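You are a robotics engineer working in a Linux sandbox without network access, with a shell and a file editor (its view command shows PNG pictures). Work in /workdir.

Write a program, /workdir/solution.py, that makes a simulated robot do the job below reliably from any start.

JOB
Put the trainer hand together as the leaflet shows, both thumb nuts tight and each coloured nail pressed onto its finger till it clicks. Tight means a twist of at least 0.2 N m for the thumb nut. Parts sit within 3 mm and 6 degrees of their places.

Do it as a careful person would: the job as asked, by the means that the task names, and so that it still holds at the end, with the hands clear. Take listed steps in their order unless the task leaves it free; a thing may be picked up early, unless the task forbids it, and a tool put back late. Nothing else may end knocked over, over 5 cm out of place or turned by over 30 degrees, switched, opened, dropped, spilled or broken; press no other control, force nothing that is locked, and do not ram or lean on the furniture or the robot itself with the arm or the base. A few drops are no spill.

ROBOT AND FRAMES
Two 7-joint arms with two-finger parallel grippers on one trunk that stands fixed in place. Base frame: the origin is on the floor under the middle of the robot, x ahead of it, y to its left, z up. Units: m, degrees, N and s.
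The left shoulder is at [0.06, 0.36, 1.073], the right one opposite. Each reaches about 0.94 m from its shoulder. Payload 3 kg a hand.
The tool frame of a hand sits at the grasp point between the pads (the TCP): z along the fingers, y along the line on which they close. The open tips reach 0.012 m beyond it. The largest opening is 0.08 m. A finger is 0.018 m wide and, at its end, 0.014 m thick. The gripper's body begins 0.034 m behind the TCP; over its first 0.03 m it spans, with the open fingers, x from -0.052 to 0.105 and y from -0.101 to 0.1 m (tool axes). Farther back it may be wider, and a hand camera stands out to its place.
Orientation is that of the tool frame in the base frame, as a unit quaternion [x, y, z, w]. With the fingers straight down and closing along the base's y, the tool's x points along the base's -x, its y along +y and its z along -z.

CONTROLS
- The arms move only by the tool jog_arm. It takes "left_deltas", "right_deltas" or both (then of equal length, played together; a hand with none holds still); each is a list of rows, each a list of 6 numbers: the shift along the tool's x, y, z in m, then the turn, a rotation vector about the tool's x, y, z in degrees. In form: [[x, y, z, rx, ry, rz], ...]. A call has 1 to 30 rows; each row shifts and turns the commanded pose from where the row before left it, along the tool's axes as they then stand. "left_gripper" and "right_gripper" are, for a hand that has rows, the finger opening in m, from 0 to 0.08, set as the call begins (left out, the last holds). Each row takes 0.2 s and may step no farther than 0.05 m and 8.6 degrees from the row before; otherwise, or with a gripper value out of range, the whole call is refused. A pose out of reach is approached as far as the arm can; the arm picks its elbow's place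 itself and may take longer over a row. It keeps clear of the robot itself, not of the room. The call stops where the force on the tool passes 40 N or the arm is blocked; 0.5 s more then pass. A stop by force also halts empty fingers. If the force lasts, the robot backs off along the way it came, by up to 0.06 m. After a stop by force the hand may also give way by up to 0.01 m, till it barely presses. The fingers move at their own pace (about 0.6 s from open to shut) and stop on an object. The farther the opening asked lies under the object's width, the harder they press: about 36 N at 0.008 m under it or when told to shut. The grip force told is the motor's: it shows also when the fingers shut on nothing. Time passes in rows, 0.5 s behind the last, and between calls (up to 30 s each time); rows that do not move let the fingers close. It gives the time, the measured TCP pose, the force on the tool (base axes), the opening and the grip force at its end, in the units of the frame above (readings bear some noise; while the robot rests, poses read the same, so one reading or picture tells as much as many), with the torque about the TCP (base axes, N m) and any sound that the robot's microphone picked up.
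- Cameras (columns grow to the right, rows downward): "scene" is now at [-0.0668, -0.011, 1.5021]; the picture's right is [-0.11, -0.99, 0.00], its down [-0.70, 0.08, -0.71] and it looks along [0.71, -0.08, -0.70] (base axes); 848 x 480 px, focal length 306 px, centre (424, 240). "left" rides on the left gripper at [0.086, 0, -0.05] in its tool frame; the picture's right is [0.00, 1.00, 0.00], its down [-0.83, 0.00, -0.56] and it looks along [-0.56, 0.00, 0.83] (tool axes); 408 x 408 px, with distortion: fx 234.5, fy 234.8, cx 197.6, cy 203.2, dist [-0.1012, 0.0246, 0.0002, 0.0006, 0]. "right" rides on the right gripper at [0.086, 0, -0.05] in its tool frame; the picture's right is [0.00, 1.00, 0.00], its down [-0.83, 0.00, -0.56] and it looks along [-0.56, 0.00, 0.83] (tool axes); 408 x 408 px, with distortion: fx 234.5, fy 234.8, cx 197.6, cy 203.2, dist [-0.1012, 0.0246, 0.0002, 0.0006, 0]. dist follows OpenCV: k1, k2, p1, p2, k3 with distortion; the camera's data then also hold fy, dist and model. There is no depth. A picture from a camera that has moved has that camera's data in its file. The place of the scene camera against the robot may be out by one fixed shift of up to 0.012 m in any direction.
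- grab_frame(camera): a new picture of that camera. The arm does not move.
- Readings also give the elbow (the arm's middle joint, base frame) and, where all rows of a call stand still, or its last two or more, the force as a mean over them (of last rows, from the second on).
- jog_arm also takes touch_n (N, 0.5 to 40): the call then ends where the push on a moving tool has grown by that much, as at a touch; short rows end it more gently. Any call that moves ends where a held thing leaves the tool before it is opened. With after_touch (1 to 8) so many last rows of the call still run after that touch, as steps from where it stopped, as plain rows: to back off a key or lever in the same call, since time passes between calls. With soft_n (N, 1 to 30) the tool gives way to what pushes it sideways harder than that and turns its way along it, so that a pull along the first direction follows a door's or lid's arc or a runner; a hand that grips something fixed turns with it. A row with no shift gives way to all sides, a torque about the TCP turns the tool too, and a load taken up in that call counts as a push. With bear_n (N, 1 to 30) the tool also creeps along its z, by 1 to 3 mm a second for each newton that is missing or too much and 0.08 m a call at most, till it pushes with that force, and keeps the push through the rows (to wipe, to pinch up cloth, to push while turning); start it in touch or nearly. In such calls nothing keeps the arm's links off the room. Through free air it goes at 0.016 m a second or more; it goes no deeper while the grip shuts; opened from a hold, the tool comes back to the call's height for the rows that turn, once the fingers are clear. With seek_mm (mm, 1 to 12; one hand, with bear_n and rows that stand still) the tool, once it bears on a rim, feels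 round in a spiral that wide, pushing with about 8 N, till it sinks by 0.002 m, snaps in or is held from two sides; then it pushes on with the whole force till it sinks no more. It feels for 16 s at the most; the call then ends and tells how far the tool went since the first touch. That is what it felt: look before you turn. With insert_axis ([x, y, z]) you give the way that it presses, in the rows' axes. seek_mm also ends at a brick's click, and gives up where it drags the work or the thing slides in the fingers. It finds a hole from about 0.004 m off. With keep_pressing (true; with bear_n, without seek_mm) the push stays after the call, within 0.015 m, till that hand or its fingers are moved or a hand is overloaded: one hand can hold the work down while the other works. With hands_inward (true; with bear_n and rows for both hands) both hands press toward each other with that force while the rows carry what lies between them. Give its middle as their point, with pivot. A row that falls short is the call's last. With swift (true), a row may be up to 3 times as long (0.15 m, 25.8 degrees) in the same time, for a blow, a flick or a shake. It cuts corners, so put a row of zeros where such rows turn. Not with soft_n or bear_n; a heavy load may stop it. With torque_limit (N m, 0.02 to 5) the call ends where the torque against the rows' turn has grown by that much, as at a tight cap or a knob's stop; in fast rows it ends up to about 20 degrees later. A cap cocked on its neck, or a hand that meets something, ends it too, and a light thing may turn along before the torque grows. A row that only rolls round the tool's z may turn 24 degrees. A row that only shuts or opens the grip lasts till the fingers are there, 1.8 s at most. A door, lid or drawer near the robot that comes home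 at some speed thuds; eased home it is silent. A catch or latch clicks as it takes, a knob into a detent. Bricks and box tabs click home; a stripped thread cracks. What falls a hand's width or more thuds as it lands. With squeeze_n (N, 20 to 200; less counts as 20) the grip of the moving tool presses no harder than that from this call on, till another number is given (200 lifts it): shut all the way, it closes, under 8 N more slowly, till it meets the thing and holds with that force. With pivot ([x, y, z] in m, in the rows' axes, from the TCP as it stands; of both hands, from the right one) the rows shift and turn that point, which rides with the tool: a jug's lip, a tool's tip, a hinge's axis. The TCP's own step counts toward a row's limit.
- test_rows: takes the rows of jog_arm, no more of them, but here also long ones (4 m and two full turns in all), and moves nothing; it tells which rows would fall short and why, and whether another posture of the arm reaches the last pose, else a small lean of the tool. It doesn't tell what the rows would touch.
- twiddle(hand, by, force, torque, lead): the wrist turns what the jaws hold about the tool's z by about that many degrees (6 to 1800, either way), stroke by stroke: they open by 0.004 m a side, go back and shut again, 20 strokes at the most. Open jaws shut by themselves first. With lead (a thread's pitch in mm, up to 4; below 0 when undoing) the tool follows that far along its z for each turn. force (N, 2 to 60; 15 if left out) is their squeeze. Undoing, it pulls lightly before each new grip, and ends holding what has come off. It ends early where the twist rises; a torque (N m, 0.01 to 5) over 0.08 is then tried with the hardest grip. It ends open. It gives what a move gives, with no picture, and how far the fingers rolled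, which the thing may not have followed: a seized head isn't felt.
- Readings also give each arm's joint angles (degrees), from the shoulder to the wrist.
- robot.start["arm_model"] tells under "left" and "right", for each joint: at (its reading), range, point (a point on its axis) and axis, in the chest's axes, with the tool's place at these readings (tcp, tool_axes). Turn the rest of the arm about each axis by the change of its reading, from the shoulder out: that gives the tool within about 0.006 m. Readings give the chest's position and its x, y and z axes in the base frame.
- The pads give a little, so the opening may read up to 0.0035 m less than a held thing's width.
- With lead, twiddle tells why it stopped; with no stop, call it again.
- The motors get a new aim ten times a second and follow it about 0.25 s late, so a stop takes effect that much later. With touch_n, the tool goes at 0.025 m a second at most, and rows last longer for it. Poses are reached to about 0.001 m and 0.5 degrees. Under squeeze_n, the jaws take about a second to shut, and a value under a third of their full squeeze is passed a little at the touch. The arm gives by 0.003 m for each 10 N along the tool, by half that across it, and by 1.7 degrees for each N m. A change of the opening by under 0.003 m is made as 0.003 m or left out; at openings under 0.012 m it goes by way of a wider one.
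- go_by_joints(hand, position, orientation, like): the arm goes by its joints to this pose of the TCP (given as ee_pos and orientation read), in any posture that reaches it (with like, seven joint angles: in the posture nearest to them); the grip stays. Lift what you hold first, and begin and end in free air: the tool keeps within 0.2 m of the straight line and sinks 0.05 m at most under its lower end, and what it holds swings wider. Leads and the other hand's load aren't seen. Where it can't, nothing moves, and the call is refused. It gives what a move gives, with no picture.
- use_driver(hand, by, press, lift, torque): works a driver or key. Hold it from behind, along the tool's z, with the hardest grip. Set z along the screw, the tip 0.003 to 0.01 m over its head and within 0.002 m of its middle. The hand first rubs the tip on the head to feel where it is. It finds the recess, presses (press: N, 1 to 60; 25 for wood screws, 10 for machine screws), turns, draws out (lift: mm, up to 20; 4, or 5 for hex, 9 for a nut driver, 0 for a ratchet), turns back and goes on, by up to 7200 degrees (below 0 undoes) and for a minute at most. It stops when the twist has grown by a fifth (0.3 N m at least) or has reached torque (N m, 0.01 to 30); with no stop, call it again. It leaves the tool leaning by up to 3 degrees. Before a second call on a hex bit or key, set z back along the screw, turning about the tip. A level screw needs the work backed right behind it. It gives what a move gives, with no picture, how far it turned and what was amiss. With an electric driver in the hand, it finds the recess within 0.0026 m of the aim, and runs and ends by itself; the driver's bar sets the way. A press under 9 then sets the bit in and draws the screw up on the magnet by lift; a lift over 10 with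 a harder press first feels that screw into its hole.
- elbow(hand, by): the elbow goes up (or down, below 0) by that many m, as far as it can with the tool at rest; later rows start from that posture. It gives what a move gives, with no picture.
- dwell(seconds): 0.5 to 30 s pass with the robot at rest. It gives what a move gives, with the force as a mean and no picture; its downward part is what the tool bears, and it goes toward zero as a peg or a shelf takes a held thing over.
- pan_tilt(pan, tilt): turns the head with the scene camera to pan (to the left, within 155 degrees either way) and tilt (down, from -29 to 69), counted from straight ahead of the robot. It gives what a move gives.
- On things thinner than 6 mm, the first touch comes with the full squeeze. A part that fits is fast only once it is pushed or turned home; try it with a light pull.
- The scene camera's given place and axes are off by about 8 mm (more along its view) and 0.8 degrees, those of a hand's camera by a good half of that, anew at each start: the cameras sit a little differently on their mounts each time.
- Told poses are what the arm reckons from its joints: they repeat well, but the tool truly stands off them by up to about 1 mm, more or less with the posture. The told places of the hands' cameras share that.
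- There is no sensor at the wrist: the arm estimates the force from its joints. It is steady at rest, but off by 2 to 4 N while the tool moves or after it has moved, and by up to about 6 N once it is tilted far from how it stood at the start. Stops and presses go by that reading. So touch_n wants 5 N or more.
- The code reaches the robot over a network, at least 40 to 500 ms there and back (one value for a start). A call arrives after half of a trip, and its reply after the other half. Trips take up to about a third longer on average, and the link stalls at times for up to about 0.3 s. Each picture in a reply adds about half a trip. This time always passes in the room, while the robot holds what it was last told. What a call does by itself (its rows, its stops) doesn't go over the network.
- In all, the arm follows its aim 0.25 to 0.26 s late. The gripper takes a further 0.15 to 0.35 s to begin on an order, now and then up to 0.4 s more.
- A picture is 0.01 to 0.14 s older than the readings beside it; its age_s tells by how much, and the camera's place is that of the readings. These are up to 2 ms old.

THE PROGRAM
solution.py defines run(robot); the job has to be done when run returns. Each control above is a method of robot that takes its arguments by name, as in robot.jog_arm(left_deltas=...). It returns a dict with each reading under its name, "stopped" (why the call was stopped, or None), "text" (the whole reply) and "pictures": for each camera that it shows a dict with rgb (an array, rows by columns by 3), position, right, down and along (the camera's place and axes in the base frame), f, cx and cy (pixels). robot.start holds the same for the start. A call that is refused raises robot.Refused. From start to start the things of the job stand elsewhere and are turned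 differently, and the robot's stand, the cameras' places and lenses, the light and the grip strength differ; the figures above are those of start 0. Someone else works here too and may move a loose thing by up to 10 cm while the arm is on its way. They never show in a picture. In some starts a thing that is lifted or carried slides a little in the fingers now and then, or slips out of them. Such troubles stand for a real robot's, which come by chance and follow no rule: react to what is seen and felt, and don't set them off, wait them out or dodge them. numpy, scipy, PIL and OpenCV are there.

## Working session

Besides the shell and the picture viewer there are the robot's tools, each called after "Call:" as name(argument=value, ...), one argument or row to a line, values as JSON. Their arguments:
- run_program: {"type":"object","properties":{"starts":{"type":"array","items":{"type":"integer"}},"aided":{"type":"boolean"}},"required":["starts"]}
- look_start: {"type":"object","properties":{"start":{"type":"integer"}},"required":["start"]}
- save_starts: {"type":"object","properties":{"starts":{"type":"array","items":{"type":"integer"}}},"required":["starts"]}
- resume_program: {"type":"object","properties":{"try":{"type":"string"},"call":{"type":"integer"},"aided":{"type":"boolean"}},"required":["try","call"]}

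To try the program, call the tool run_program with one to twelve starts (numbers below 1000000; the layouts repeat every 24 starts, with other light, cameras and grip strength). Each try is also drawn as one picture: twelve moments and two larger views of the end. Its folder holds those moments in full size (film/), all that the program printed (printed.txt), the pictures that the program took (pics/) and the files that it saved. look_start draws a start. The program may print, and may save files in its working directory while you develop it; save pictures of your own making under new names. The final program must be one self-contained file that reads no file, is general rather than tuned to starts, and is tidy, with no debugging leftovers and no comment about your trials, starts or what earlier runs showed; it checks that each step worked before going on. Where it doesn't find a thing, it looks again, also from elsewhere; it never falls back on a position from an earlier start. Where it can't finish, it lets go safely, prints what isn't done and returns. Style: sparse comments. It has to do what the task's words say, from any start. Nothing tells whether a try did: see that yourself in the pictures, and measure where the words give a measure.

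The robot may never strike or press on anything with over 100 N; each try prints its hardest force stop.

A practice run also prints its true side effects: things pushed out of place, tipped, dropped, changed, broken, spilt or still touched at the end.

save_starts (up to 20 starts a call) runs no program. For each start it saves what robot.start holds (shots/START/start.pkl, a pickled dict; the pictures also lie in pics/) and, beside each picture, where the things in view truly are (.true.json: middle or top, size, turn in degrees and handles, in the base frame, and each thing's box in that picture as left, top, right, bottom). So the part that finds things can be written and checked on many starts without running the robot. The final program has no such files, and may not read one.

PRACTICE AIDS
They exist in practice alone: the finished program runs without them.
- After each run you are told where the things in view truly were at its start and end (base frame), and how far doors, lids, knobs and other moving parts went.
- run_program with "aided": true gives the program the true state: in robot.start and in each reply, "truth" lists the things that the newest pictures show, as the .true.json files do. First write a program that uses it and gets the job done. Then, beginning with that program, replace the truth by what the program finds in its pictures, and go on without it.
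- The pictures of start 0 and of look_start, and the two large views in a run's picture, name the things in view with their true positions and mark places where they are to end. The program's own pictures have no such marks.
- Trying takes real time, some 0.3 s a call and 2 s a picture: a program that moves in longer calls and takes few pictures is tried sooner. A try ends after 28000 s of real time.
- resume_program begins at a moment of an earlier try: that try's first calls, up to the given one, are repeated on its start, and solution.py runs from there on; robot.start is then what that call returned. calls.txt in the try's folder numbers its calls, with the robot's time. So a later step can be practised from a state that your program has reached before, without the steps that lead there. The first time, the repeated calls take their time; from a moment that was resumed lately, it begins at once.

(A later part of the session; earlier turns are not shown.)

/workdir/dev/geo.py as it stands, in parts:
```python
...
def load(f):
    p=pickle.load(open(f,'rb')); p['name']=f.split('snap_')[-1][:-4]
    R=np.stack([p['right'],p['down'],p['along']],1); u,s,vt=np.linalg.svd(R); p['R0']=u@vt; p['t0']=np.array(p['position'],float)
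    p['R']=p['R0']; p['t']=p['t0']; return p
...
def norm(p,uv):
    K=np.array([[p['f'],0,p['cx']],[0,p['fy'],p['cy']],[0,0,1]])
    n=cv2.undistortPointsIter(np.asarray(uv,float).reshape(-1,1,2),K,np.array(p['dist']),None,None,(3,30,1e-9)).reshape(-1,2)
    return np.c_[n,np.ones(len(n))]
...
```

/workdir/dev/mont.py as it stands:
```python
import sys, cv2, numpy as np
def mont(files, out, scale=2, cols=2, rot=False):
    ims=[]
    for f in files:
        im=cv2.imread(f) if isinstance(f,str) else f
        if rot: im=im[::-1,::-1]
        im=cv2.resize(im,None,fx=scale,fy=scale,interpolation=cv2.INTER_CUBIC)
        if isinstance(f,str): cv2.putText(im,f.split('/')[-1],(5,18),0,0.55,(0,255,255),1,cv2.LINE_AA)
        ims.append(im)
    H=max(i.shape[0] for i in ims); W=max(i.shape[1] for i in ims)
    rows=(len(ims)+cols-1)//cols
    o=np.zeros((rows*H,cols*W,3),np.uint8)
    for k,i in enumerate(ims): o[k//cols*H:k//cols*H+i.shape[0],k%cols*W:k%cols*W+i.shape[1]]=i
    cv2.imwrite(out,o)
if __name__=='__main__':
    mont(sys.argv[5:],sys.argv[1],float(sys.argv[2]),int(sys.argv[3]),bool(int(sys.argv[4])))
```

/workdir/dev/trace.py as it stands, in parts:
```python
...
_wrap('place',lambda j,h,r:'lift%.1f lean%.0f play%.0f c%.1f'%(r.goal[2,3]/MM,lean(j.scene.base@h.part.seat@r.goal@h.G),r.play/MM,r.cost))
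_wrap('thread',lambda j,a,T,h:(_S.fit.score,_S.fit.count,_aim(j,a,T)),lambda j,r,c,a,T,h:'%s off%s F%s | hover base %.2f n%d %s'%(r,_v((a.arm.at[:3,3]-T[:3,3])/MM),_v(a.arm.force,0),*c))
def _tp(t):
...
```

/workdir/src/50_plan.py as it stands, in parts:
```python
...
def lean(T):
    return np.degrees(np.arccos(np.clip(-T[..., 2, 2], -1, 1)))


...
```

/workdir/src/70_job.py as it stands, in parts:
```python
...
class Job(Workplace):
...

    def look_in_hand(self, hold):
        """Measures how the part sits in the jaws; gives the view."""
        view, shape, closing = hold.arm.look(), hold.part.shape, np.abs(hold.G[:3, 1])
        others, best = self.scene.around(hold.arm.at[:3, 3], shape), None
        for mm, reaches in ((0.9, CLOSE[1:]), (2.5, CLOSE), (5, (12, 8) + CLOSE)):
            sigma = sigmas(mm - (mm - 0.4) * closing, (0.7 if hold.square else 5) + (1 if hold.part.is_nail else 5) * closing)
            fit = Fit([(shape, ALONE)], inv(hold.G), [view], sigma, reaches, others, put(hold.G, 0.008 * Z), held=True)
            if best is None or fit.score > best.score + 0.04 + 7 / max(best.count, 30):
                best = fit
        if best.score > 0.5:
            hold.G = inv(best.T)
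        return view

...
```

```bash
cd /workdir && grep -n "nut\|yellow" runs/026_start64/trace.txt | cut -c1-200 | head -50; grep -n "40 N" -B6 runs/026_start60/trace.txt | cut -c1-220
```

```text
128: 314   548 mount front nut
129: 318   552  inspect front nut True score0.88 n222 area486 err(-0.8,0.7,1.3) yaw0.0 tilt 1/0 at(674,228,758) gap0.40
130: 318   552   pick front nut l G(0,0,16) lean1/0 open12 room4.9 c0.1
137: 335   577  inspect front nut True score0.65 n222 area385 err(-0.6,0.0,1.1) yaw0.0 tilt 0/0 seat(0.6,7.6,0.5)
143: 346   756  inspect front nut True score0.60 n221 area353 err(-0.6,0.6,0.8) yaw0.0 tilt 2/0 seat(0.6,1.3,2.1)
144: 346   756 mount rear nut
145: 350   762  inspect rear nut True score0.77 n221 area488 err(-1.5,0.2,1.1) yaw0.0 tilt 36/37 at(663,398,752) gap0.23
146: 350   762   pick rear nut l G(0,1,16) lean29/8 open12 room3.1 c2.3
155: 370   806  inspect rear nut False score0.50 n222 area105 true (707,-17,803)t0 (763,-22,814)t0
156: 379   818  inspect rear nut False score0.46 n98 area324 true (707,-17,803)t0 (763,-22,814)t0
157: 401   859  inspect rear nut True score0.54 n85 area350 err(-4.8,-244.7,-42.4) yaw0.0 tilt 81/0 at(702,-260,761) gap-0.04
158: 401   859   nudge rear nut r shift(-1,-14,-0) lean0 c0.5
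159: 409   873  inspect rear nut False score0.58 n94 area343 true (707,-17,803)t0 (763,-22,814)t0
160: 417   882  inspect rear nut False score0.00 n193 area-514 true (707,-17,803)t0 (763,-22,814)t0
161: 439   925  inspect rear nut True score0.57 n96 area339 err(-4.8,-241.6,-41.7) yaw0.0 tilt 101/0 at(702,-260,761) gap0.00
162: 439   925   nudge rear nut r shift(1,14,0) lean0 c0.4
163: 447   939  inspect rear nut False score0.48 n88 area346 true (707,-17,803)t0 (763,-22,814)t0
164: 455   948  inspect rear nut True score0.58 n96 area344 err(-4.7,-245.0,-42.6) yaw0.0 tilt 79/0 at(702,-260,761) gap-0.00
165: 455   948   nudge rear nut r shift(-1,-14,-0) lean0 c0.4
166: 463   961  inspect rear nut False score0.39 n124 area284 true (707,-17,803)t0 (763,-22,814)t0
167: 472   973  inspect rear nut False score0.00 n214 area-531 true (707,-17,803)t0 (763,-22,814)t0
168: 494  1012  inspect rear nut True score0.57 n97 area341 err(-4.7,-241.5,-41.7) yaw0.0 tilt 101/0 at(702,-260,761) gap0.00
169: 494  1012   nudge rear nut r shift(1,14,0) lean0 c0.4
170: 502  1025  inspect rear nut False score0.30 n147 area195 true (707,-17,803)t0 (763,-22,814)t0
171: 510  1032  inspect rear nut True score0.56 n96 area339 err(-4.6,-241.7,-41.7) yaw0.0 tilt 101/0 at(702,-260,761) gap-0.01
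172: 510  1032   nudge rear nut r shift(1,14,0) lean0 c0.4
173: 518  1045  inspect rear nut True score0.51 n92 area341 err(-4.4,-241.4,-41.6) yaw0.0 tilt 93/0 at(702,-260,761) gap0.00
174: 518  1045   nudge rear nut r shift(1,14,0) lean0 c0.4
175: 526  1058  inspect rear nut True score0.53 n89 area337 err(-4.4,-244.1,-41.3) yaw0.0 tilt 98/0 at(702,-259,761) gap0.00
176: 526  1058   nudge rear nut r shift(2,-14,0) lean0 c0.6
177: 534  1070  inspect rear nut True score0.56 n91 area345 err(-3.5,-244.0,-42.8) yaw0.0 tilt 84/0 at(703,-259,760) gap0.12
178: 534  1070   nudge rear nut r shift(2,-14,-0) lean0 c0.6
179: 542  1081  inspect rear nut True score0.53 n98 area333 err(-4.9,-240.7,-41.2) yaw0.0 tilt 95/0 at(702,-259,762) gap-0.00
180: 542  1081   nudge rear nut r shift(-2,14,0) lean0 c0.6
181: 546  1090 mount rear nut
182: 550  1094  inspect rear nut True score0.53 n86 area349 err(-4.1,-241.4,-43.5) yaw0.0 tilt 82/0 at(703,-260,760) gap0.01
183: 550  1094   nudge rear nut r shift(-2,14,-0) lean0 c0.6
184: 558  1108  inspect rear nut True score0.54 n97 area334 err(-4.4,-244.1,-41.3) yaw0.0 tilt 98/0 at(702,-259,761) gap0.00
185: 558  1108   nudge rear nut r shift(2,-14,0) lean0 c0.6
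186: 566  1119  inspect rear nut True score0.50 n82 area343 err(-3.1,-244.3,-43.9) yaw0.0 tilt 85/0 at(704,-260,759) gap0.01
187: 566  1119   nudge rear nut r shift(2,-14,-0) lean0 c0.6
188: 574  1130  inspect rear nut True score0.54 n95 area327 err(-4.6,-243.9,-41.5) yaw0.0 tilt 85/0 at(702,-259,762) gap0.02
189: 574  1130   nudge rear nut r shift(2,-14,-0) lean0 c0.6
190: 582  1140  inspect rear nut False score0.50 n82 area349 true (707,-17,803)t0 (763,-22,814)t0
191: 591  1152  inspect rear nut False score0.00 n215 area-551 true (707,-17,803)t0 (763,-22,814)t0
192: 613  1191  inspect rear nut True score0.51 n94 area331 err(-4.5,-244.0,-41.4) yaw0.0 tilt 92/0 at(702,-259,762) gap0.00
193: 613  1191   nudge rear nut r shift(2,-14,0) lean0 c0.6
194: 621  1202  inspect rear nut True score0.56 n91 area343 err(-3.0,-243.1,-45.0) yaw0.0 tilt 75/0 at(704,-259,758) gap0.01
195: 621  1202   nudge rear nut r shift(-1,-14,-0) lean0 c0.5
196: 629  1216  inspect rear nut True score0.53 n98 area341 err(-3.3,-243.4,-44.4) yaw0.0 tilt 74/0 at(704,-259,759) gap0.03
```

```bash
cd /workdir && for s in 48 67 68; do echo "== $s"; grep -B3 -A3 "thread False" runs/026_start$s/trace.txt | grep -v "~ jog" | grep "thread\|look_in\|put_down\|place\|pick" | sed 's/ \+/ /g; s/hover base//; s/look_in_hand/LH/' | cut -c1-150; done
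```

```text
== 48
 174 374 place lift2.0 lean5 play6 c3.4
 177 378 LH score0.41/0.51/0.52 n80 moved(0.0,0.0,0.0)(0.0,0.0,0.0) err(-0.7,1.3,0.3) yaw-0.0 tilt 3/3
 180 383 thread False off(0.6,0.4,6.7) F(-0,0,-0) |  0.73 n578 miss(-0.7,-1.0)
 184 387 LH score0.48/0.52/0.56 n58 moved(0.0,0.0,0.0)(0.0,0.0,0.0) err(-0.5,3.4,0.8) yaw0.6 tilt 3/4
 187 392 thread False off(0.1,-0.0,7.9) F(-0,1,2) |  0.75 n567 miss(-2.5,1.1)
 191 396 LH score0.48/0.53/0.53 n58 moved(0.0,0.0,0.0)(0.0,0.0,0.0) err(-1.4,3.4,0.7) yaw0.1 tilt 3/3
 194 401 thread False off(0.6,-0.4,7.7) F(-1,0,2) |  0.74 n566 miss(-1.7,-2.0)
 198 405 LH score0.44/0.49/0.50 n58 moved(0.0,0.0,0.0)(0.0,0.0,0.0) err(-0.3,3.4,1.3) yaw0.6 tilt 3/4
 201 410 thread False off(-0.1,0.5,8.2) F(-0,-0,0) |  0.75 n573 miss(-4.5,-0.4)
 205 414 LH score0.48/0.52/0.52 n58 moved(0.0,0.0,0.0)(0.0,0.0,0.0) err(-0.3,3.0,0.7) yaw0.5 tilt 3/4
 208 419 thread False off(-0.3,0.4,7.8) F(-1,0,1) |  0.72 n570 miss(-3.4,1.3)
 212 423 LH score0.53/0.55/0.60 n58 moved(-2.4,0.0,1.8)(0.2,2.3,0.2) err(0.2,1.0,1.1) yaw0.7 tilt 1/3
 215 428 thread False off(0.4,0.2,9.2) F(0,-1,1) |  0.73 n567 miss(-1.7,-2.0)
 216 430 put_down thumb l G(35,-0,16) lean8/5 open12 room2.3 c1.3
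 221 442 put_down at(790,150,755)
== 67
 274 496 LH score0.56/0.63/0.65 n48 moved(-1.0,-0.0,3.6)(-0.0,3.8,-0.3) err(-1.1,1.0,1.0) yaw-0.6 tilt 1/4
 277 499 LH score0.57/0.59/0.59 n51 moved(-0.9,0.0,1.4)(-0.0,1.9,0.0) err(-1.2,1.9,1.2) yaw-0.0 tilt 1/7
 280 502 thread False off(-0.4,0.3,12.5) F(-1,0,-1) |  0.67 n638 miss(1.6,-0.5)
 284 505 LH score0.59/0.63/0.65 n53 moved(-0.8,-0.0,0.3)(0.0,0.7,0.1) err(-1.3,2.3,1.0) yaw-0.0 tilt 2/10
 287 508 thread False off(0.3,-0.2,13.8) F(0,0,-2) |  0.64 n638 miss(1.3,-0.2)
 291 511 LH score0.64/0.65/0.66 n52 moved(-0.5,0.0,0.5)(-0.2,0.7,0.0) err(-1.8,2.8,1.0) yaw0.1 tilt 2/10
 294 515 thread False off(-0.1,-0.3,13.8) F(-0,-1,1) |  0.64 n634 miss(3.5,0.1)
 298 518 LH score0.63/0.63/0.62 n53 moved(-0.5,0.0,0.6)(-0.1,0.9,0.0) err(-1.2,2.8,1.5) yaw0.1 tilt 2/11
 301 521 thread False off(-0.2,0.1,14.4) F(-1,-2,0) |  0.64 n630 miss(1.4,0.1)
 305 524 LH score0.67/0.67/0.67 n53 moved(-0.3,0.0,0.6)(-0.1,0.8,-0.0) err(-1.3,2.8,2.1) yaw-0.2 tilt 2/12
 308 528 thread False off(-0.1,0.2,14.6) F(0,-0,-1) |  0.67 n631 miss(1.7,1.3)
 312 531 LH score0.63/0.47/0.50 n53 moved(-0.1,0.0,1.2)(-0.1,1.3,0.1) err(-1.2,3.2,1.7) yaw-0.0 tilt 2/12
 315 534 thread False off(-0.3,0.2,14.4) F(0,-1,-0) |  0.64 n632 miss(2.3,-3.3)
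 316 535 put_down little finger r G(35,-0,12) lean10/5 open12 room3.8 c0.6
 322 551 put_down at(610,-225,747)
 332 563 place lift2.0 lean3 play6 c3.0
 335 567 LH score0.67/0.68/0.68 n86 moved(0.3,-0.5,-0.4)(-0.1,-0.1,0.4) err(0.1,-0.5,-0.0) yaw0.1 tilt 3/4
 338 571 thread False off(-0.2,0.2,7.4) F(-1,-0,-1) |  0.67 n638 miss(-2.3,-0.8)
 342 574 LH score0.67/0.68/0.68 n86 moved(-0.1,-0.1,-0.1)(-0.2,0.1,0.0) err(-0.0,-0.7,-0.4) yaw-0.3 tilt 3/4
 344 577 thread True off(0.0,-0.1,-0.2) F(-1,-2,-2) |  0.66 n640 miss(-1.5,-0.9)
 437 732 place lift3.5 lean0 play6 c5.9
 440 737 LH score0.67/0.68/0.67 n33 moved(-1.0,-0.3,5.3)(0.1,3.3,-0.0) err(0.1,-0.2,2.7) yaw0.5 tilt 5/8
 443 740 LH score0.65/0.65/0.65 n33 moved(-0.0,-0.1,0.8)(0.0,0.6,0.0) err(-0.6,0.0,2.2) yaw1.1 tilt 7/12
 445 742 thread False off(0.5,-0.7,1.7) F(0,-4,3) |  0.56 n367 miss(-1.6,2.1)
 449 746 LH score0.66/0.65/0.66 n33 moved(0.0,-0.1,0.8)(0.0,0.8,0.0) err(-0.1,-0.3,2.1) yaw-0.0 tilt 7/11
 451 748 thread False off(0.7,-0.9,1.6) F(-0,-3,1) |  0.54 n369 miss(-2.1,-0.7)
 455 752 LH score0.58/0.57/0.59 n33 moved(-0.0,0.1,0.9)(-0.0,0.8,-0.0) err(-0.3,-0.2,2.5) yaw0.0 tilt 7/11
 457 754 thread False off(0.2,0.0,1.6) F(1,-1,2) |  0.57 n366 miss(-0.3,-0.6)
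 461 758 LH score0.52/0.53/0.51 n33 moved(-0.1,-0.1,3.0)(0.0,2.4,0.0) err(-0.1,-0.4,3.8) yaw-0.0 tilt 6/11
 463 760 thread False off(0.3,0.5,1.5) F(1,-3,2) |  0.59 n353 miss(-4.9,-0.5)
 467 764 LH score0.59/0.25/0.40 n54 moved(0.9,0.1,4.8)(-0.0,4.8,0.0) err(0.1,-2.2,0.9) yaw-0.1 tilt 3/3
 470 766 LH score0.61/0.61/0.61 n55 moved(0.1,0.1,0.0)(0.0,0.1,-0.1) err(-0.2,-1.9,1.6) yaw-0.1 tilt 8/8
 472 769 thread True off(0.2,0.8,1.2) F(1,-1,2) |  0.58 n332 miss(-3.4,1.4)
== 68
 124 214 LH score0.53/0.46/0.53 n52 moved(-1.1,0.1,3.2)(0.0,3.3,0.6) err(0.4,-1.0,0.2) yaw0.2 tilt 0/4
 127 216 LH score0.60/0.64/0.65 n55 moved(-1.3,-0.0,2.4)(0.0,2.9,-0.0) err(0.5,-1.6,0.9) yaw0.4 tilt 0/7
 130 219 thread False off(0.0,-0.4,12.6) F(-1,2,4) |  0.78 n530 miss(1.4,-0.2)
 134 222 LH score0.63/0.65/0.65 n56 moved(-0.8,-0.0,1.5)(0.0,1.8,-0.0) err(1.2,-2.9,1.9) yaw0.3 tilt 1/10
 137 225 thread False off(0.4,-0.4,13.9) F(-1,0,2) |  0.77 n540 miss(2.3,-1.3)
 141 228 LH score0.63/0.66/0.67 n56 moved(-0.5,0.0,0.8)(0.0,1.0,-0.0) err(2.2,-3.2,1.6) yaw0.2 tilt 2/12
 144 231 thread False off(-0.3,0.3,14.2) F(-1,2,4) |  0.74 n533 miss(4.8,-0.8)
 148 234 LH score0.66/0.66/0.66 n58 moved(-0.3,0.0,0.8)(0.0,1.2,-0.0) err(2.0,-3.1,1.5) yaw0.3 tilt 2/12
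 151 237 thread False off(0.3,-0.5,14.0) F(-1,1,2) |  0.71 n532 miss(2.1,-2.3)
 155 240 LH score0.67/0.68/0.68 n58 moved(-0.1,0.0,-0.0)(-0.0,0.2,-0.0) err(1.4,-3.6,1.8) yaw0.3 tilt 3/13
 158 243 thread False off(0.7,-0.1,15.6) F(-0,2,2) |  0.69 n541 miss(3.7,-1.4)
 162 246 LH score0.51/0.49/0.50 n78 moved(-0.2,-0.0,1.0)(0.0,1.1,0.0) err(2.3,-3.1,2.2) yaw0.1 tilt 2/13
 165 249 thread False off(0.6,0.2,14.9) F(1,0,2) |  0.69 n529 miss(3.8,-3.6)
 166 250 put_down thumb r G(36,-0,12) lean10/3 open12 room3.1 c1.0
 173 267 put_down at(650,75,747)
 186 292 place lift2.0 lean3 play6 c2.6
 189 298 LH score0.83/0.83/0.83 n111 moved(-0.8,-0.4,-0.1)(-0.0,-0.3,0.1) err(-0.3,0.6,-0.4) yaw-0.5 tilt 3/3
 192 301 thread False off(0.7,0.3,5.0) F(-0,1,3) |  0.68 n499 miss(-0.5,-2.0)
 196 304 LH score0.81/0.81/0.81 n115 moved(-0.3,0.0,0.3)(-0.0,0.2,-0.1) err(-0.6,0.7,-0.5) yaw0.2 tilt 3/3
 198 307 thread True off(0.5,0.8,-0.2) F(-0,0,3) |  0.75 n506 miss(0.0,0.5)
```

```bash
cd /workdir && python3 - <<'E'
import re,glob,numpy as np
M={}
for f in sorted(glob.glob('runs/026_start*/trace.txt')):
    cur=None; first=False
    for l in open(f):
        m=re.search(r'pick (.+?) [lr] G',l)
        if m: cur=m.group(1); first=True
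        m=re.search(r'(thread|press_on) (\w+).*miss\(([-\d.]+),([-\d.]+)\)',l)
        if m and first:
            k='nail' if 'nail' in cur else 'finger' if 'finger' in cur or cur=='thumb' else 'nut' if 'nut' in cur else cur
            M.setdefault(k,[]).append((float(m.group(3)),float(m.group(4)),m.group(2)=='True')); first=False
for k,v in M.items():
    v=np.array(v); print(k,len(v),'mean',v[:,:2].mean(0).round(2),'sd',v[:,:2].std(0).round(2),'ok',v[:,2].mean().round(2))
v=np.array(M['nail']); print(np.sort(np.hypot(v[:,0]-v[:,0].mean(),v[:,1])).round(1))
E
```

```text
cushion 12 mean [-0.87  0.79] sd [0.89 0.63] ok 1.0
palm 12 mean [-0.17  0.51] sd [0.64 0.52] ok 1.0
finger 65 mean [ 2.92 -0.41] sd [28.85  0.96] ok 0.91
back 12 mean [-0.31  0.42] sd [1.08 0.72] ok 1.0
cuff 12 mean [-0.51  0.44] sd [0.85 1.37] ok 1.0
nut 23 mean [-0.41  1.32] sd [1.35 1.17] ok 1.0
nail 49 mean [ 0.2  -0.28] sd [1.4  0.78] ok 0.94
[0.3 0.4 0.4 0.5 0.6 0.6 0.7 0.7 0.7 0.8 0.8 0.9 0.9 0.9 1.  1.  1.  1.1
 1.1 1.1 1.2 1.2 1.3 1.3 1.4 1.4 1.4 1.4 1.4 1.4 1.4 1.5 1.5 1.6 1.6 1.6
 1.6 1.6 1.6 1.7 1.7 1.8 1.8 2.1 2.2 2.8 3.  3.6 5. ]
```

```bash
cd /workdir && cat dev/rp.py dev/t18.py; python3 - <<'E'
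import pickle
d=pickle.load(open('/workdir/runs/026_start67/rec.pkl','rb'))
for n,k,r in d['rec'][700:]:
    if n=='grab_frame': print(r['truth'][:3]); break
E
python3 - <<'E'
import re,glob,numpy as np
for f in sorted(glob.glob('/workdir/runs/02[2-6]_start*/trace.txt')):
    first=False
    for l in open(f):
        m=re.search(r'pick (.+?) [lr] (G\S+) lean(\S+).*?( unsquare)?$',l)
        if m: cur=m.groups(); first=True
        m=re.search(r'look_in_hand score(\S+) n(\d+) moved\((.*?)\)\((.*?)\) (.*)',l)
        if m and first:
            first=False
            a=np.array(eval(m.group(3)));b=np.array(eval(m.group(4)))
            if not cur[3] and (np.linalg.norm(a)>2.2 or np.linalg.norm(b)>3): print(f.split('/')[3][1:].replace('start',''),l.split()[0],*cur[:3],*m.groups())
E
```

```text
# helpers to load a traced run
import pickle, glob, sys, time, json, os
src=''.join(open(f).read() for f in sorted(glob.glob('/workdir/src/*.py')))
exec(compile(src,'src','exec'))
_t=open('/workdir/dev/trace.py').read()
exec(_t[:_t.index('class _S:')]); exec(_t[_t.index('def _v(x'):_t.index('class _Spy')]); exec(_t[_t.index('def _restore'):_t.index('_run=run')])
class _S: truth=[]
sys.path.insert(0,'/workdir/dev')
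from mont import mont
from PIL import Image
np.set_printoptions(suppress=True,linewidth=200)
def true_pose(t):
    extra=-90 if ('finger' in t['name'] or t['name']=='trainer thumb' or 'nail' in t['name']) else 0
    return pose(t['centre'])@turn(Z,t['yaw']+extra)@flat(*_ORIG[t['name']])
class Run:
    def __init__(s,name):
        s.dir=glob.glob(f'/workdir/runs/{name}')[0]; d=pickle.load(open(s.dir+'/rec.pkl','rb')); s.rec=d['rec']; s.states=d['states']; s.start=d['start']; s.job=Job(s)
        s.shots=[i+1 for i,(n,k,r) in enumerate(s.rec) if n=='grab_frame']
        s.files=[f for f in sorted(glob.glob(s.dir+'/pics/*.png'),key=lambda f:int(os.path.basename(f).split('_')[0])) if not os.path.basename(f).startswith('000')]
        s.files=s.files[len(s.files)-len(s.shots):]
    def state(s,n):
        st=[x for x in s.states if x[2]<=n][-1]; _restore(s.job,st[3]); return st
    def part(s,name): return next(p for p in s.job.scene.parts if p.name==name)
    def view(s,n):
        _,k,r=s.rec[n-1]; side=k['camera']; arm=s.job.arms[side=='right']; arm.read(s.rec[n-2][2])
        p=dict(r['pictures'][side]); p['rgb']=np.array(Image.open(s.files[s.shots.index(n)]).convert('RGB')); _S.truth=r.get('truth') or []
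        v=View(arm.eye,p,arm.gap); v.truth=_S.truth; v.arm=arm; v.at=arm.at; return v
    def shots_after(s,n,k): return [i for i in s.shots if i>n][:k]
def draw(v,things,scale=3,crop=True,held=False,pad=25):
    im=cv2.resize(np.clip(v.rgb,0,255).astype(np.uint8)[...,::-1].copy(),None,fx=scale,fy=scale,interpolation=cv2.INTER_CUBIC); allp=[]
    for shape,T,*col in things:
        M=inv(v.eye.on_tool@v.eye.mount if held else v.camera)@T
        p,_,rim=outline(v,shape,M,1.5)
        if not len(p): continue
        uv=v.pixels(put(M,p)); allp.append(uv)
        for q in uv: cv2.circle(im,tuple(np.round(((q+.5)*scale-.5)*8).astype(int).tolist()),5,col[0] if col else (0,255,0),-1,cv2.LINE_AA,3)
    if crop and allp:
        a=np.vstack(allp); lo=np.clip(a.min(0)-pad,0,400).astype(int)*scale; hi=np.clip(a.max(0)+pad,8,408).astype(int)*scale
        im=im[lo[1]:max(hi[1],lo[1]+9),lo[0]:max(hi[0],lo[0]+9)]
    return im
def seat_errors(truth):
    b=[t for t in truth if t['name']=='trainer hand base']
    if not b: return {}
    B=true_pose(b[0]); out={}
    for p in Scene().parts:
        for t in truth:
            if _SH.get(t['name']) is p.shape:
                c=put(inv(B@p.seat),t['centre'])+np.array(_ORIG[t['name']])*MM
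                if np.linalg.norm(c[:2])<.012 and abs(c[2])<.012:
                    dy=wrap(heading((inv(B@p.seat)@true_pose(t))[:3,0])); dy=0 if p.shape is NUT else wrap(2*dy)/2 if p.shape is CUFF else dy
                    out[p.name]=(c/MM,dy,t['tilt'])
    return out
# true pose of snapped nails on their fingers, of finger pegs in their cradles, eyes on pins (last truth of each run)
exec(open('/workdir/dev/fin.py').read().split("if __name__")[0])
rows={}
for d in sorted(glob.glob('/workdir/runs/02[0-6]_start*')):
    try: rec=pickle.load(open(d+'/rec.pkl','rb'))['rec']
    except Exception: continue
    last={}
    for n,k,r in rec:
        if n=='grab_frame' and r.get('truth'):
            b=[t for t in r['truth'] if t['name']=='trainer hand base']
            if not b: continue
            B=true_pose(b[0])
            for p in PARTS:
                if not p.is_nail: continue
                get=lambda q:[t for t in r['truth'] if _SH.get(t['name']) is q.shape and np.linalg.norm(put(inv(B@q.drawn),t['centre'])+np.array(_ORIG[t['name']])*MM)<.004 and t['tilt']<2]
                a,f=get(p),get(p.host)
                if a and f and a[0]['centre'][2]<.7885:
                    N=inv(true_pose(f[0])@inv(p.host.drawn)@p.drawn)@true_pose(a[0]); M=inv(B@p.drawn)@true_pose(a[0])
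                    last[p.name]=np.r_[N[:3,3]/MM,heading(N[:3,0]),M[:2,3]/MM,heading(M[:3,0])]
    for k,v in last.items(): rows.setdefault(k,[]).append(v)
for k,v in list(rows.items())+[('all',sum(rows.values(),[]))]:
    v=np.array(v); print(k,len(v),'mean',v.mean(0).round(2),'sd',v.std(0).round(2))
[{'name': 'trainer hand base', 'centre': [0.719, -0.032, 0.777], 'size': [0.2, 0.22, 0.074], 'yaw': 6.0, 'tilt': 0, 'foot_top_z': [0.74, 0.814]}, {'name': 'hand cushion', 'centre': [0.725, 0.019, 0.759], 'size': [0.056, 0.11, 0.01], 'yaw': 6.0, 'tilt': 0, 'foot_top_z': [0.754, 0.764]}, {'name': 'trainer palm', 'centre': [0.72, 0.018, 0.775], 'size': [0.096, 0.113, 0.022], 'yaw': 6.0, 'tilt': 0, 'foot_top_z': [0.764, 0.785]}]
22_3 72 ring finger G(67,0,-1) 1/180 0.81/0.86/0.88 87 -2.4,0.1,0.1 0.1,-0.7,0.2 err(1.2,1.6,0.9) yaw-105.8 tilt 90/90
22_5 98 thumb G(35,0,14) 1/23 0.79/0.86/0.87 51 -3.3,0.3,0.7 0.2,1.2,-0.2 err(2.7,-2.5,-0.9) yaw-0.1 tilt 2/4
24_2 148 red nail G(2,0,13) 2/0 0.53/0.57/0.71 29 -5.3,0.1,-7.2 0.0,-11.8,0.0 err(4.9,-1.3,-7.8) yaw0.2 tilt 11/2
24_2 177 red nail G(2,0,13) 15/0 0.57/0.61/0.64 31 -2.5,0.1,-4.8 -0.0,-2.7,0.1 err(2.9,-0.7,-4.1) yaw-1.0 tilt 2/3
25_2 123 red nail G(2,0,13) 2/0 0.55/0.54/0.56 29 0.8,0.0,-1.2 -0.0,-5.6,0.0 err(-1.2,1.1,-0.3) yaw0.2 tilt 6/2
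26_48 392 cuff G(0,5,21) 31/30 0.92/0.94/0.94 165 0.2,2.0,-2.5 5.3,-0.1,-0.0 err(-0.1,0.6,0.4) yaw-0.1 tilt 5/4
26_48 417 front nut G(-0,2,16) 15/15 0.74/0.74/0.71 41 0.0,-0.2,-0.8 -4.0,0.3,-0.0 err(-0.2,2.1,0.9) yaw0.0 tilt 4/1
26_48 466 rear nut G(-4,4,18) 30/30 0.74/0.73/0.68 41 0.5,-0.8,-1.7 -5.0,-3.6,0.0 err(-2.5,1.3,-1.3) yaw0.0 tilt 6/1
26_48 492 rear nut G(-2,0,17) 16/15 0.68/0.80/0.82 74 3.7,0.2,-1.9 0.2,-3.7,-0.0 err(2.4,1.7,-1.3) yaw0.0 tilt 4/1
26_51 303 cuff G(0,2,19) 15/15 0.39/0.40/0.65 179 0.1,0.8,-7.3 15.8,-0.3,0.0 err(0.2,-0.2,-6.9) yaw0.3 tilt 16/3
26_56 399 rear nut G(-2,1,17) 16/15 0.68/0.73/0.71 46 0.3,-0.4,-0.7 -1.7,-4.0,-0.0 err(-0.4,0.2,-0.3) yaw0.0 tilt 5/1
26_62 130 palm G(0,53,18) 22/23 0.63/0.86/0.84 118 0.7,0.6,-4.0 3.7,-0.6,0.6 err(-0.1,-0.2,-0.0) yaw0.2 tilt 4/4
26_62 225 index finger G(61,0,16) 8/8 0.51/0.54/0.36 42 -1.0,0.0,5.0 0.0,4.5,0.0 err(0.8,-1.1,2.4) yaw-0.3 tilt 3/9
26_62 322 cuff G(0,3,18) 23/23 0.65/0.70/0.70 153 0.0,0.2,-1.6 6.6,-0.0,-0.1 err(0.2,-0.7,-2.0) yaw-0.6 tilt 7/1
26_62 386 rear nut G(1,3,-3) 21/165 0.60/0.62/0.63 82 -0.3,-1.0,-0.2 -17.4,3.9,0.1 err(0.3,0.6,1.1) yaw0.0 tilt 89/88
26_65 338 back G(0,51,15) 8/8 0.67/0.67/0.67 218 0.0,0.8,-3.8 4.2,-0.2,0.1 err(0.9,-0.5,1.3) yaw0.2 tilt 4/4
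26_67 189 little finger G(24,0,-1) 1/180 0.57/0.55/0.71 122 16.4,-1.0,-6.2 -0.4,-9.2,1.2 err(-213.7,250.3,191.2) yaw-22.8 tilt 90/7
26_67 274 little finger G(33,0,14) 10/15 0.56/0.63/0.65 48 -1.0,-0.0,3.6 -0.0,3.8,-0.3 err(-1.1,1.0,1.0) yaw-0.6 tilt 1/4
26_67 440 ring finger G(68,0,14) 8/8 0.67/0.68/0.67 33 -1.0,-0.3,5.3 0.1,3.3,-0.0 err(0.1,-0.2,2.7) yaw0.5 tilt 5/8
26_67 576 cuff G(0,0,5) 0/180 0.18/0.17/0.84 180 -0.4,1.2,13.7 2.7,-0.0,0.2 err(0.2,1.4,0.6) yaw52.2 tilt 90/90
26_68 124 thumb G(34,0,14) 10/15 0.53/0.46/0.53 52 -1.1,0.1,3.2 0.0,3.3,0.6 err(0.4,-1.0,0.2) yaw0.2 tilt 0/4
```

```bash
cd /workdir && cat runs/037_start67/printed.txt | cut -c1-200; cat runs/036_start67/printed.txt | cut -c1-160 | head -30
```

```text
(-0.4,0.3,14.8) 0.02
 tiny (-0.3,0.4,14.8) -0.97 tiny (-0.4,0.6,14.8) -2.43 tiny (-0.2,0.5,14.7) -3.42 tiny (-0.3,0.6,14.6) -4.98
(-0.5,-0.0,0.4)(-0.3,0.1,0.4)(1.0,-0.8,-0.9)(-0.6,0.2,0.4)(-0.5,0.2,0.7)(1.0,-0.5,-0.3)
(-0.9,-0.3,0.5)(0.9,0.0,0.2)(-0.5,0.3,-0.8)(0.8,-0.3,0.5)(-0.4,0.2,-0.0)(0.1,-0.7,0.4)
(-0.2,0.0,0.6)(0.0,-0.2,-1.1)(0.1,-0.3,0.8)(-0.2,-0.2,-0.4)(-0.2,-0.1,-0.4)(0.6,1.2,0.8)
(0.1,-0.2,0.2)(-0.2,-0.5,-0.0)(-0.4,0.6,-0.2)(0.9,-0.2,-0.2)(-0.5,0.6,0.1)(0.0,-0.5,-0.2)
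(-0.3,-0.2,0.3)(0.7,0.3,-0.8)(-0.6,0.1,0.2)(0.0,-1.0,0.1)(0.8,0.5,0.4)(-0.4,0.1,0.3)
(-0.2,-0.7,0.2)(-0.3,0.4,0.1)(0.8,0.6,-0.2)(0.1,-0.6,-0.0)(-0.3,0.4,-0.0)(0.2,-0.5,-0.1)
(-0.2,0.2,0.4)(0.5,0.5,-0.2)(-0.3,-0.6,-0.0)(-0.4,0.3,-0.4)(0.7,-0.3,-0.2)(-0.3,0.1,0.7)
(-0.3,0.4,0.1)(0.1,-0.4,0.2)(-0.3,0.6,-0.7)(0.1,-0.4,0.4)(-0.1,-0.2,0.5)(-0.2,0.5,-0.7)
(-0.3,0.4,0.0)(-0.4,-0.5,0.2)(0.8,0.2,-0.2)(-0.5,-0.2,0.2)(0.6,0.2,0.1)(-0.6,-0.3,0.1)
(-0.4,-0.0,0.8)(-0.2,0.0,-0.6)(0.8,0.2,-0.4)(-0.2,0.0,0.7)(-0.3,0.1,-0.7)(-0.3,-0.6,0.3)
at (3.2,0.2,6.0) (0.7,-1.2,-0.5) y0 t0 | (1.9,0.6,5.6) y0 t1
  open None (0.7,-1.2,-0.5) y0 t0 | (1.1,-0.8,1.6) y2 t0
  shut (2.7,-0.4,2.1) (0.7,-1.2,-0.5) y0 t0 | (0.9,0.2,2.6) y2 t0
at (4.0,-0.3,5.5) (0.7,-1.2,-0.5) y0 t0 | (2.1,-0.5,5.6) y2 t0
  open None (0.7,-1.2,-0.5) y0 t0 | (0.9,0.1,1.6) y3 t0
  shut (3.9,-0.1,1.9) (0.7,-1.2,-0.5) y0 t0 | (0.9,0.1,1.6) y3 t0
at (4.0,-0.2,6.0) (0.7,-1.2,-0.5) y0 t0 | (0.9,0.1,5.6) y3 t0
  open None (0.7,-1.2,-0.5) y0 t0 | (0.9,0.1,1.6) y3 t0
  shut (3.9,-0.4,2.5) (0.7,-1.2,-0.5) y0 t0 | (0.9,0.1,1.6) y3 t0
  slid (2.7,-0.5,2.5) (-0.3,-1.5,-0.5) y0 t0 | (0.9,0.1,1.6) y3 t0
  open (-0.3,-1.5,-0.5) y0 t0 | (0.9,0.1,1.6) y3 t0
  slid (2.4,-0.6,2.6) (-0.3,-0.8,-0.5) y-1 t0 | (-0.1,0.4,1.6) y4 t0
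  open (-0.3,-0.8,-0.5) y-1 t0 | (0.9,0.7,1.6) y3 t0
  slid (1.1,-0.1,2.3) (-0.6,-0.5,-0.5) y0 t0 | (-0.1,-0.1,1.6) y2 t0
  open (-0.6,-0.5,-0.5) y0 t0 | (0.9,0.2,1.6) y2 t0
Not done: red nail, yellow nail
sim 1820 s, cpu 0 s, calls 139
eye(0.7,-0.6,-0.5) y-1 t0 | nail(-1.3,1.4,5.6) y0 t1
at (1.6,-0.1,5.1) (0.7,-0.6,-0.5) y-1 t0 | (-0.1,0.7,4.6) y0 t1
  open None (0.7,-0.6,-0.5) y-1 t0 | (0.9,0.9,1.6) y1 t0
  shut (1.6,-0.3,2.2) (0.7,-0.6,-0.5) y-1 t0 | (0.9,0.9,1.6) y1 t0
at (1.5,0.2,3.7) (0.4,-0.2,-0.5) y0 t0 | (1.1,-0.6,3.6) y0 t0
  open None (0.4,-0.2,-0.5) y0 t0 | (0.9,0.4,1.6) y0 t0
  shut (1.6,0.5,2.2) (0.4,-0.2,-0.5) y0 t0 | (0.9,0.4,1.6) y0 t0
at (1.5,0.7,4.6) (0.4,-0.2,-0.5) y0 t0 | (0.9,0.4,4.6) y0 t0
  open None (0.4,-0.2,-0.5) y0 t0 | (0.9,0.4,1.6) y0 t0
  shut (1.5,0.7,2.6) (0.4,-0.2,-0.5) y0 t0 | (0.9,0.4,1.6) y0 t0
at (2.7,0.1,4.7) (0.4,-0.2,-0.5) y0 t0 | (2.1,-0.3,4.6) y0 t0
  open None (0.4,-0.2,-0.5) y0 t0 | (0.2,-0.5,1.6) y-4 t0
  shut (2.3,-0.1,2.7) (-0.6,-0.5,-0.5) y0 t0 | (1.2,-0.4,2.6) y-3 t0
at (0.8,0.6,5.7) (-0.6,-0.5,-0.5) y0 t0 | (-0.1,0.4,5.6) y-3 t0
  open None (-0.5,-1.2,-0.5) y1 t0 | (0.9,0.1,1.6) y-4 t0
  shut (1.0,0.6,1.9) (-0.6,-0.5,-0.5) y0 t0 | (0.9,0.4,1.6) y0 t0
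at (1.5,-0.4,4.7) (-0.6,-0.5,-0.5) y0 t0 | (1.1,-0.6,4.6) y0 t0
  open None (-0.6,-0.5,-0.5) y0 t0 | (1.1,-0.4,1.6) y-2 t0
  shut (1.7,-0.6,2.5) (-0.3,-0.8,-0.5) y-1 t0 | (0.9,0.8,1.6) y2 t0
at (1.3,0.1,6.7) (-0.3,-0.8,-0.5) y-1 t0 | (0.6,1.8,6.6) y2 t0
  open None (-0.5,0.1,-0.5) y-1 t0 | (1.2,-0.4,1.6) y5 t0
  shut (1.4,0.2,2.2) (-0.5,-1.2,-0.5) y1 t0 | (0.9,-0.3,2.6) y1 t1
at (2.5,0.6,4.2) (0.4,-0.9,-0.5) y1 t0 | (0.9,-0.3,3.6) y1 t1
  open None (0.4,-0.9,-0.5) y1 t0 | (0.9,-0.3,1.6) y1 t0
  shut (2.3,0.3,2.3) (0.4,-0.9,-0.5) y1 t0 | (0.9,-0.3,1.6) y1 t0
at (1.6,0.0,4.6) (0.4,-0.9,-0.5) y1 t0 | (-0.1,-0.6,4.6) y1 t0
  open None (0.4,-0.9,-0.5) y1 t0 | (0.9,-0.4,1.6) y2 t0
  shut (1.5,0.1,3.0) (0.4,-0.9,-0.5) y1 t0 | (1.1,-1.4,1.6) y2 t0
Not done: red nail, yellow nail
sim 1736 s, cpu 0 s, calls 74
```

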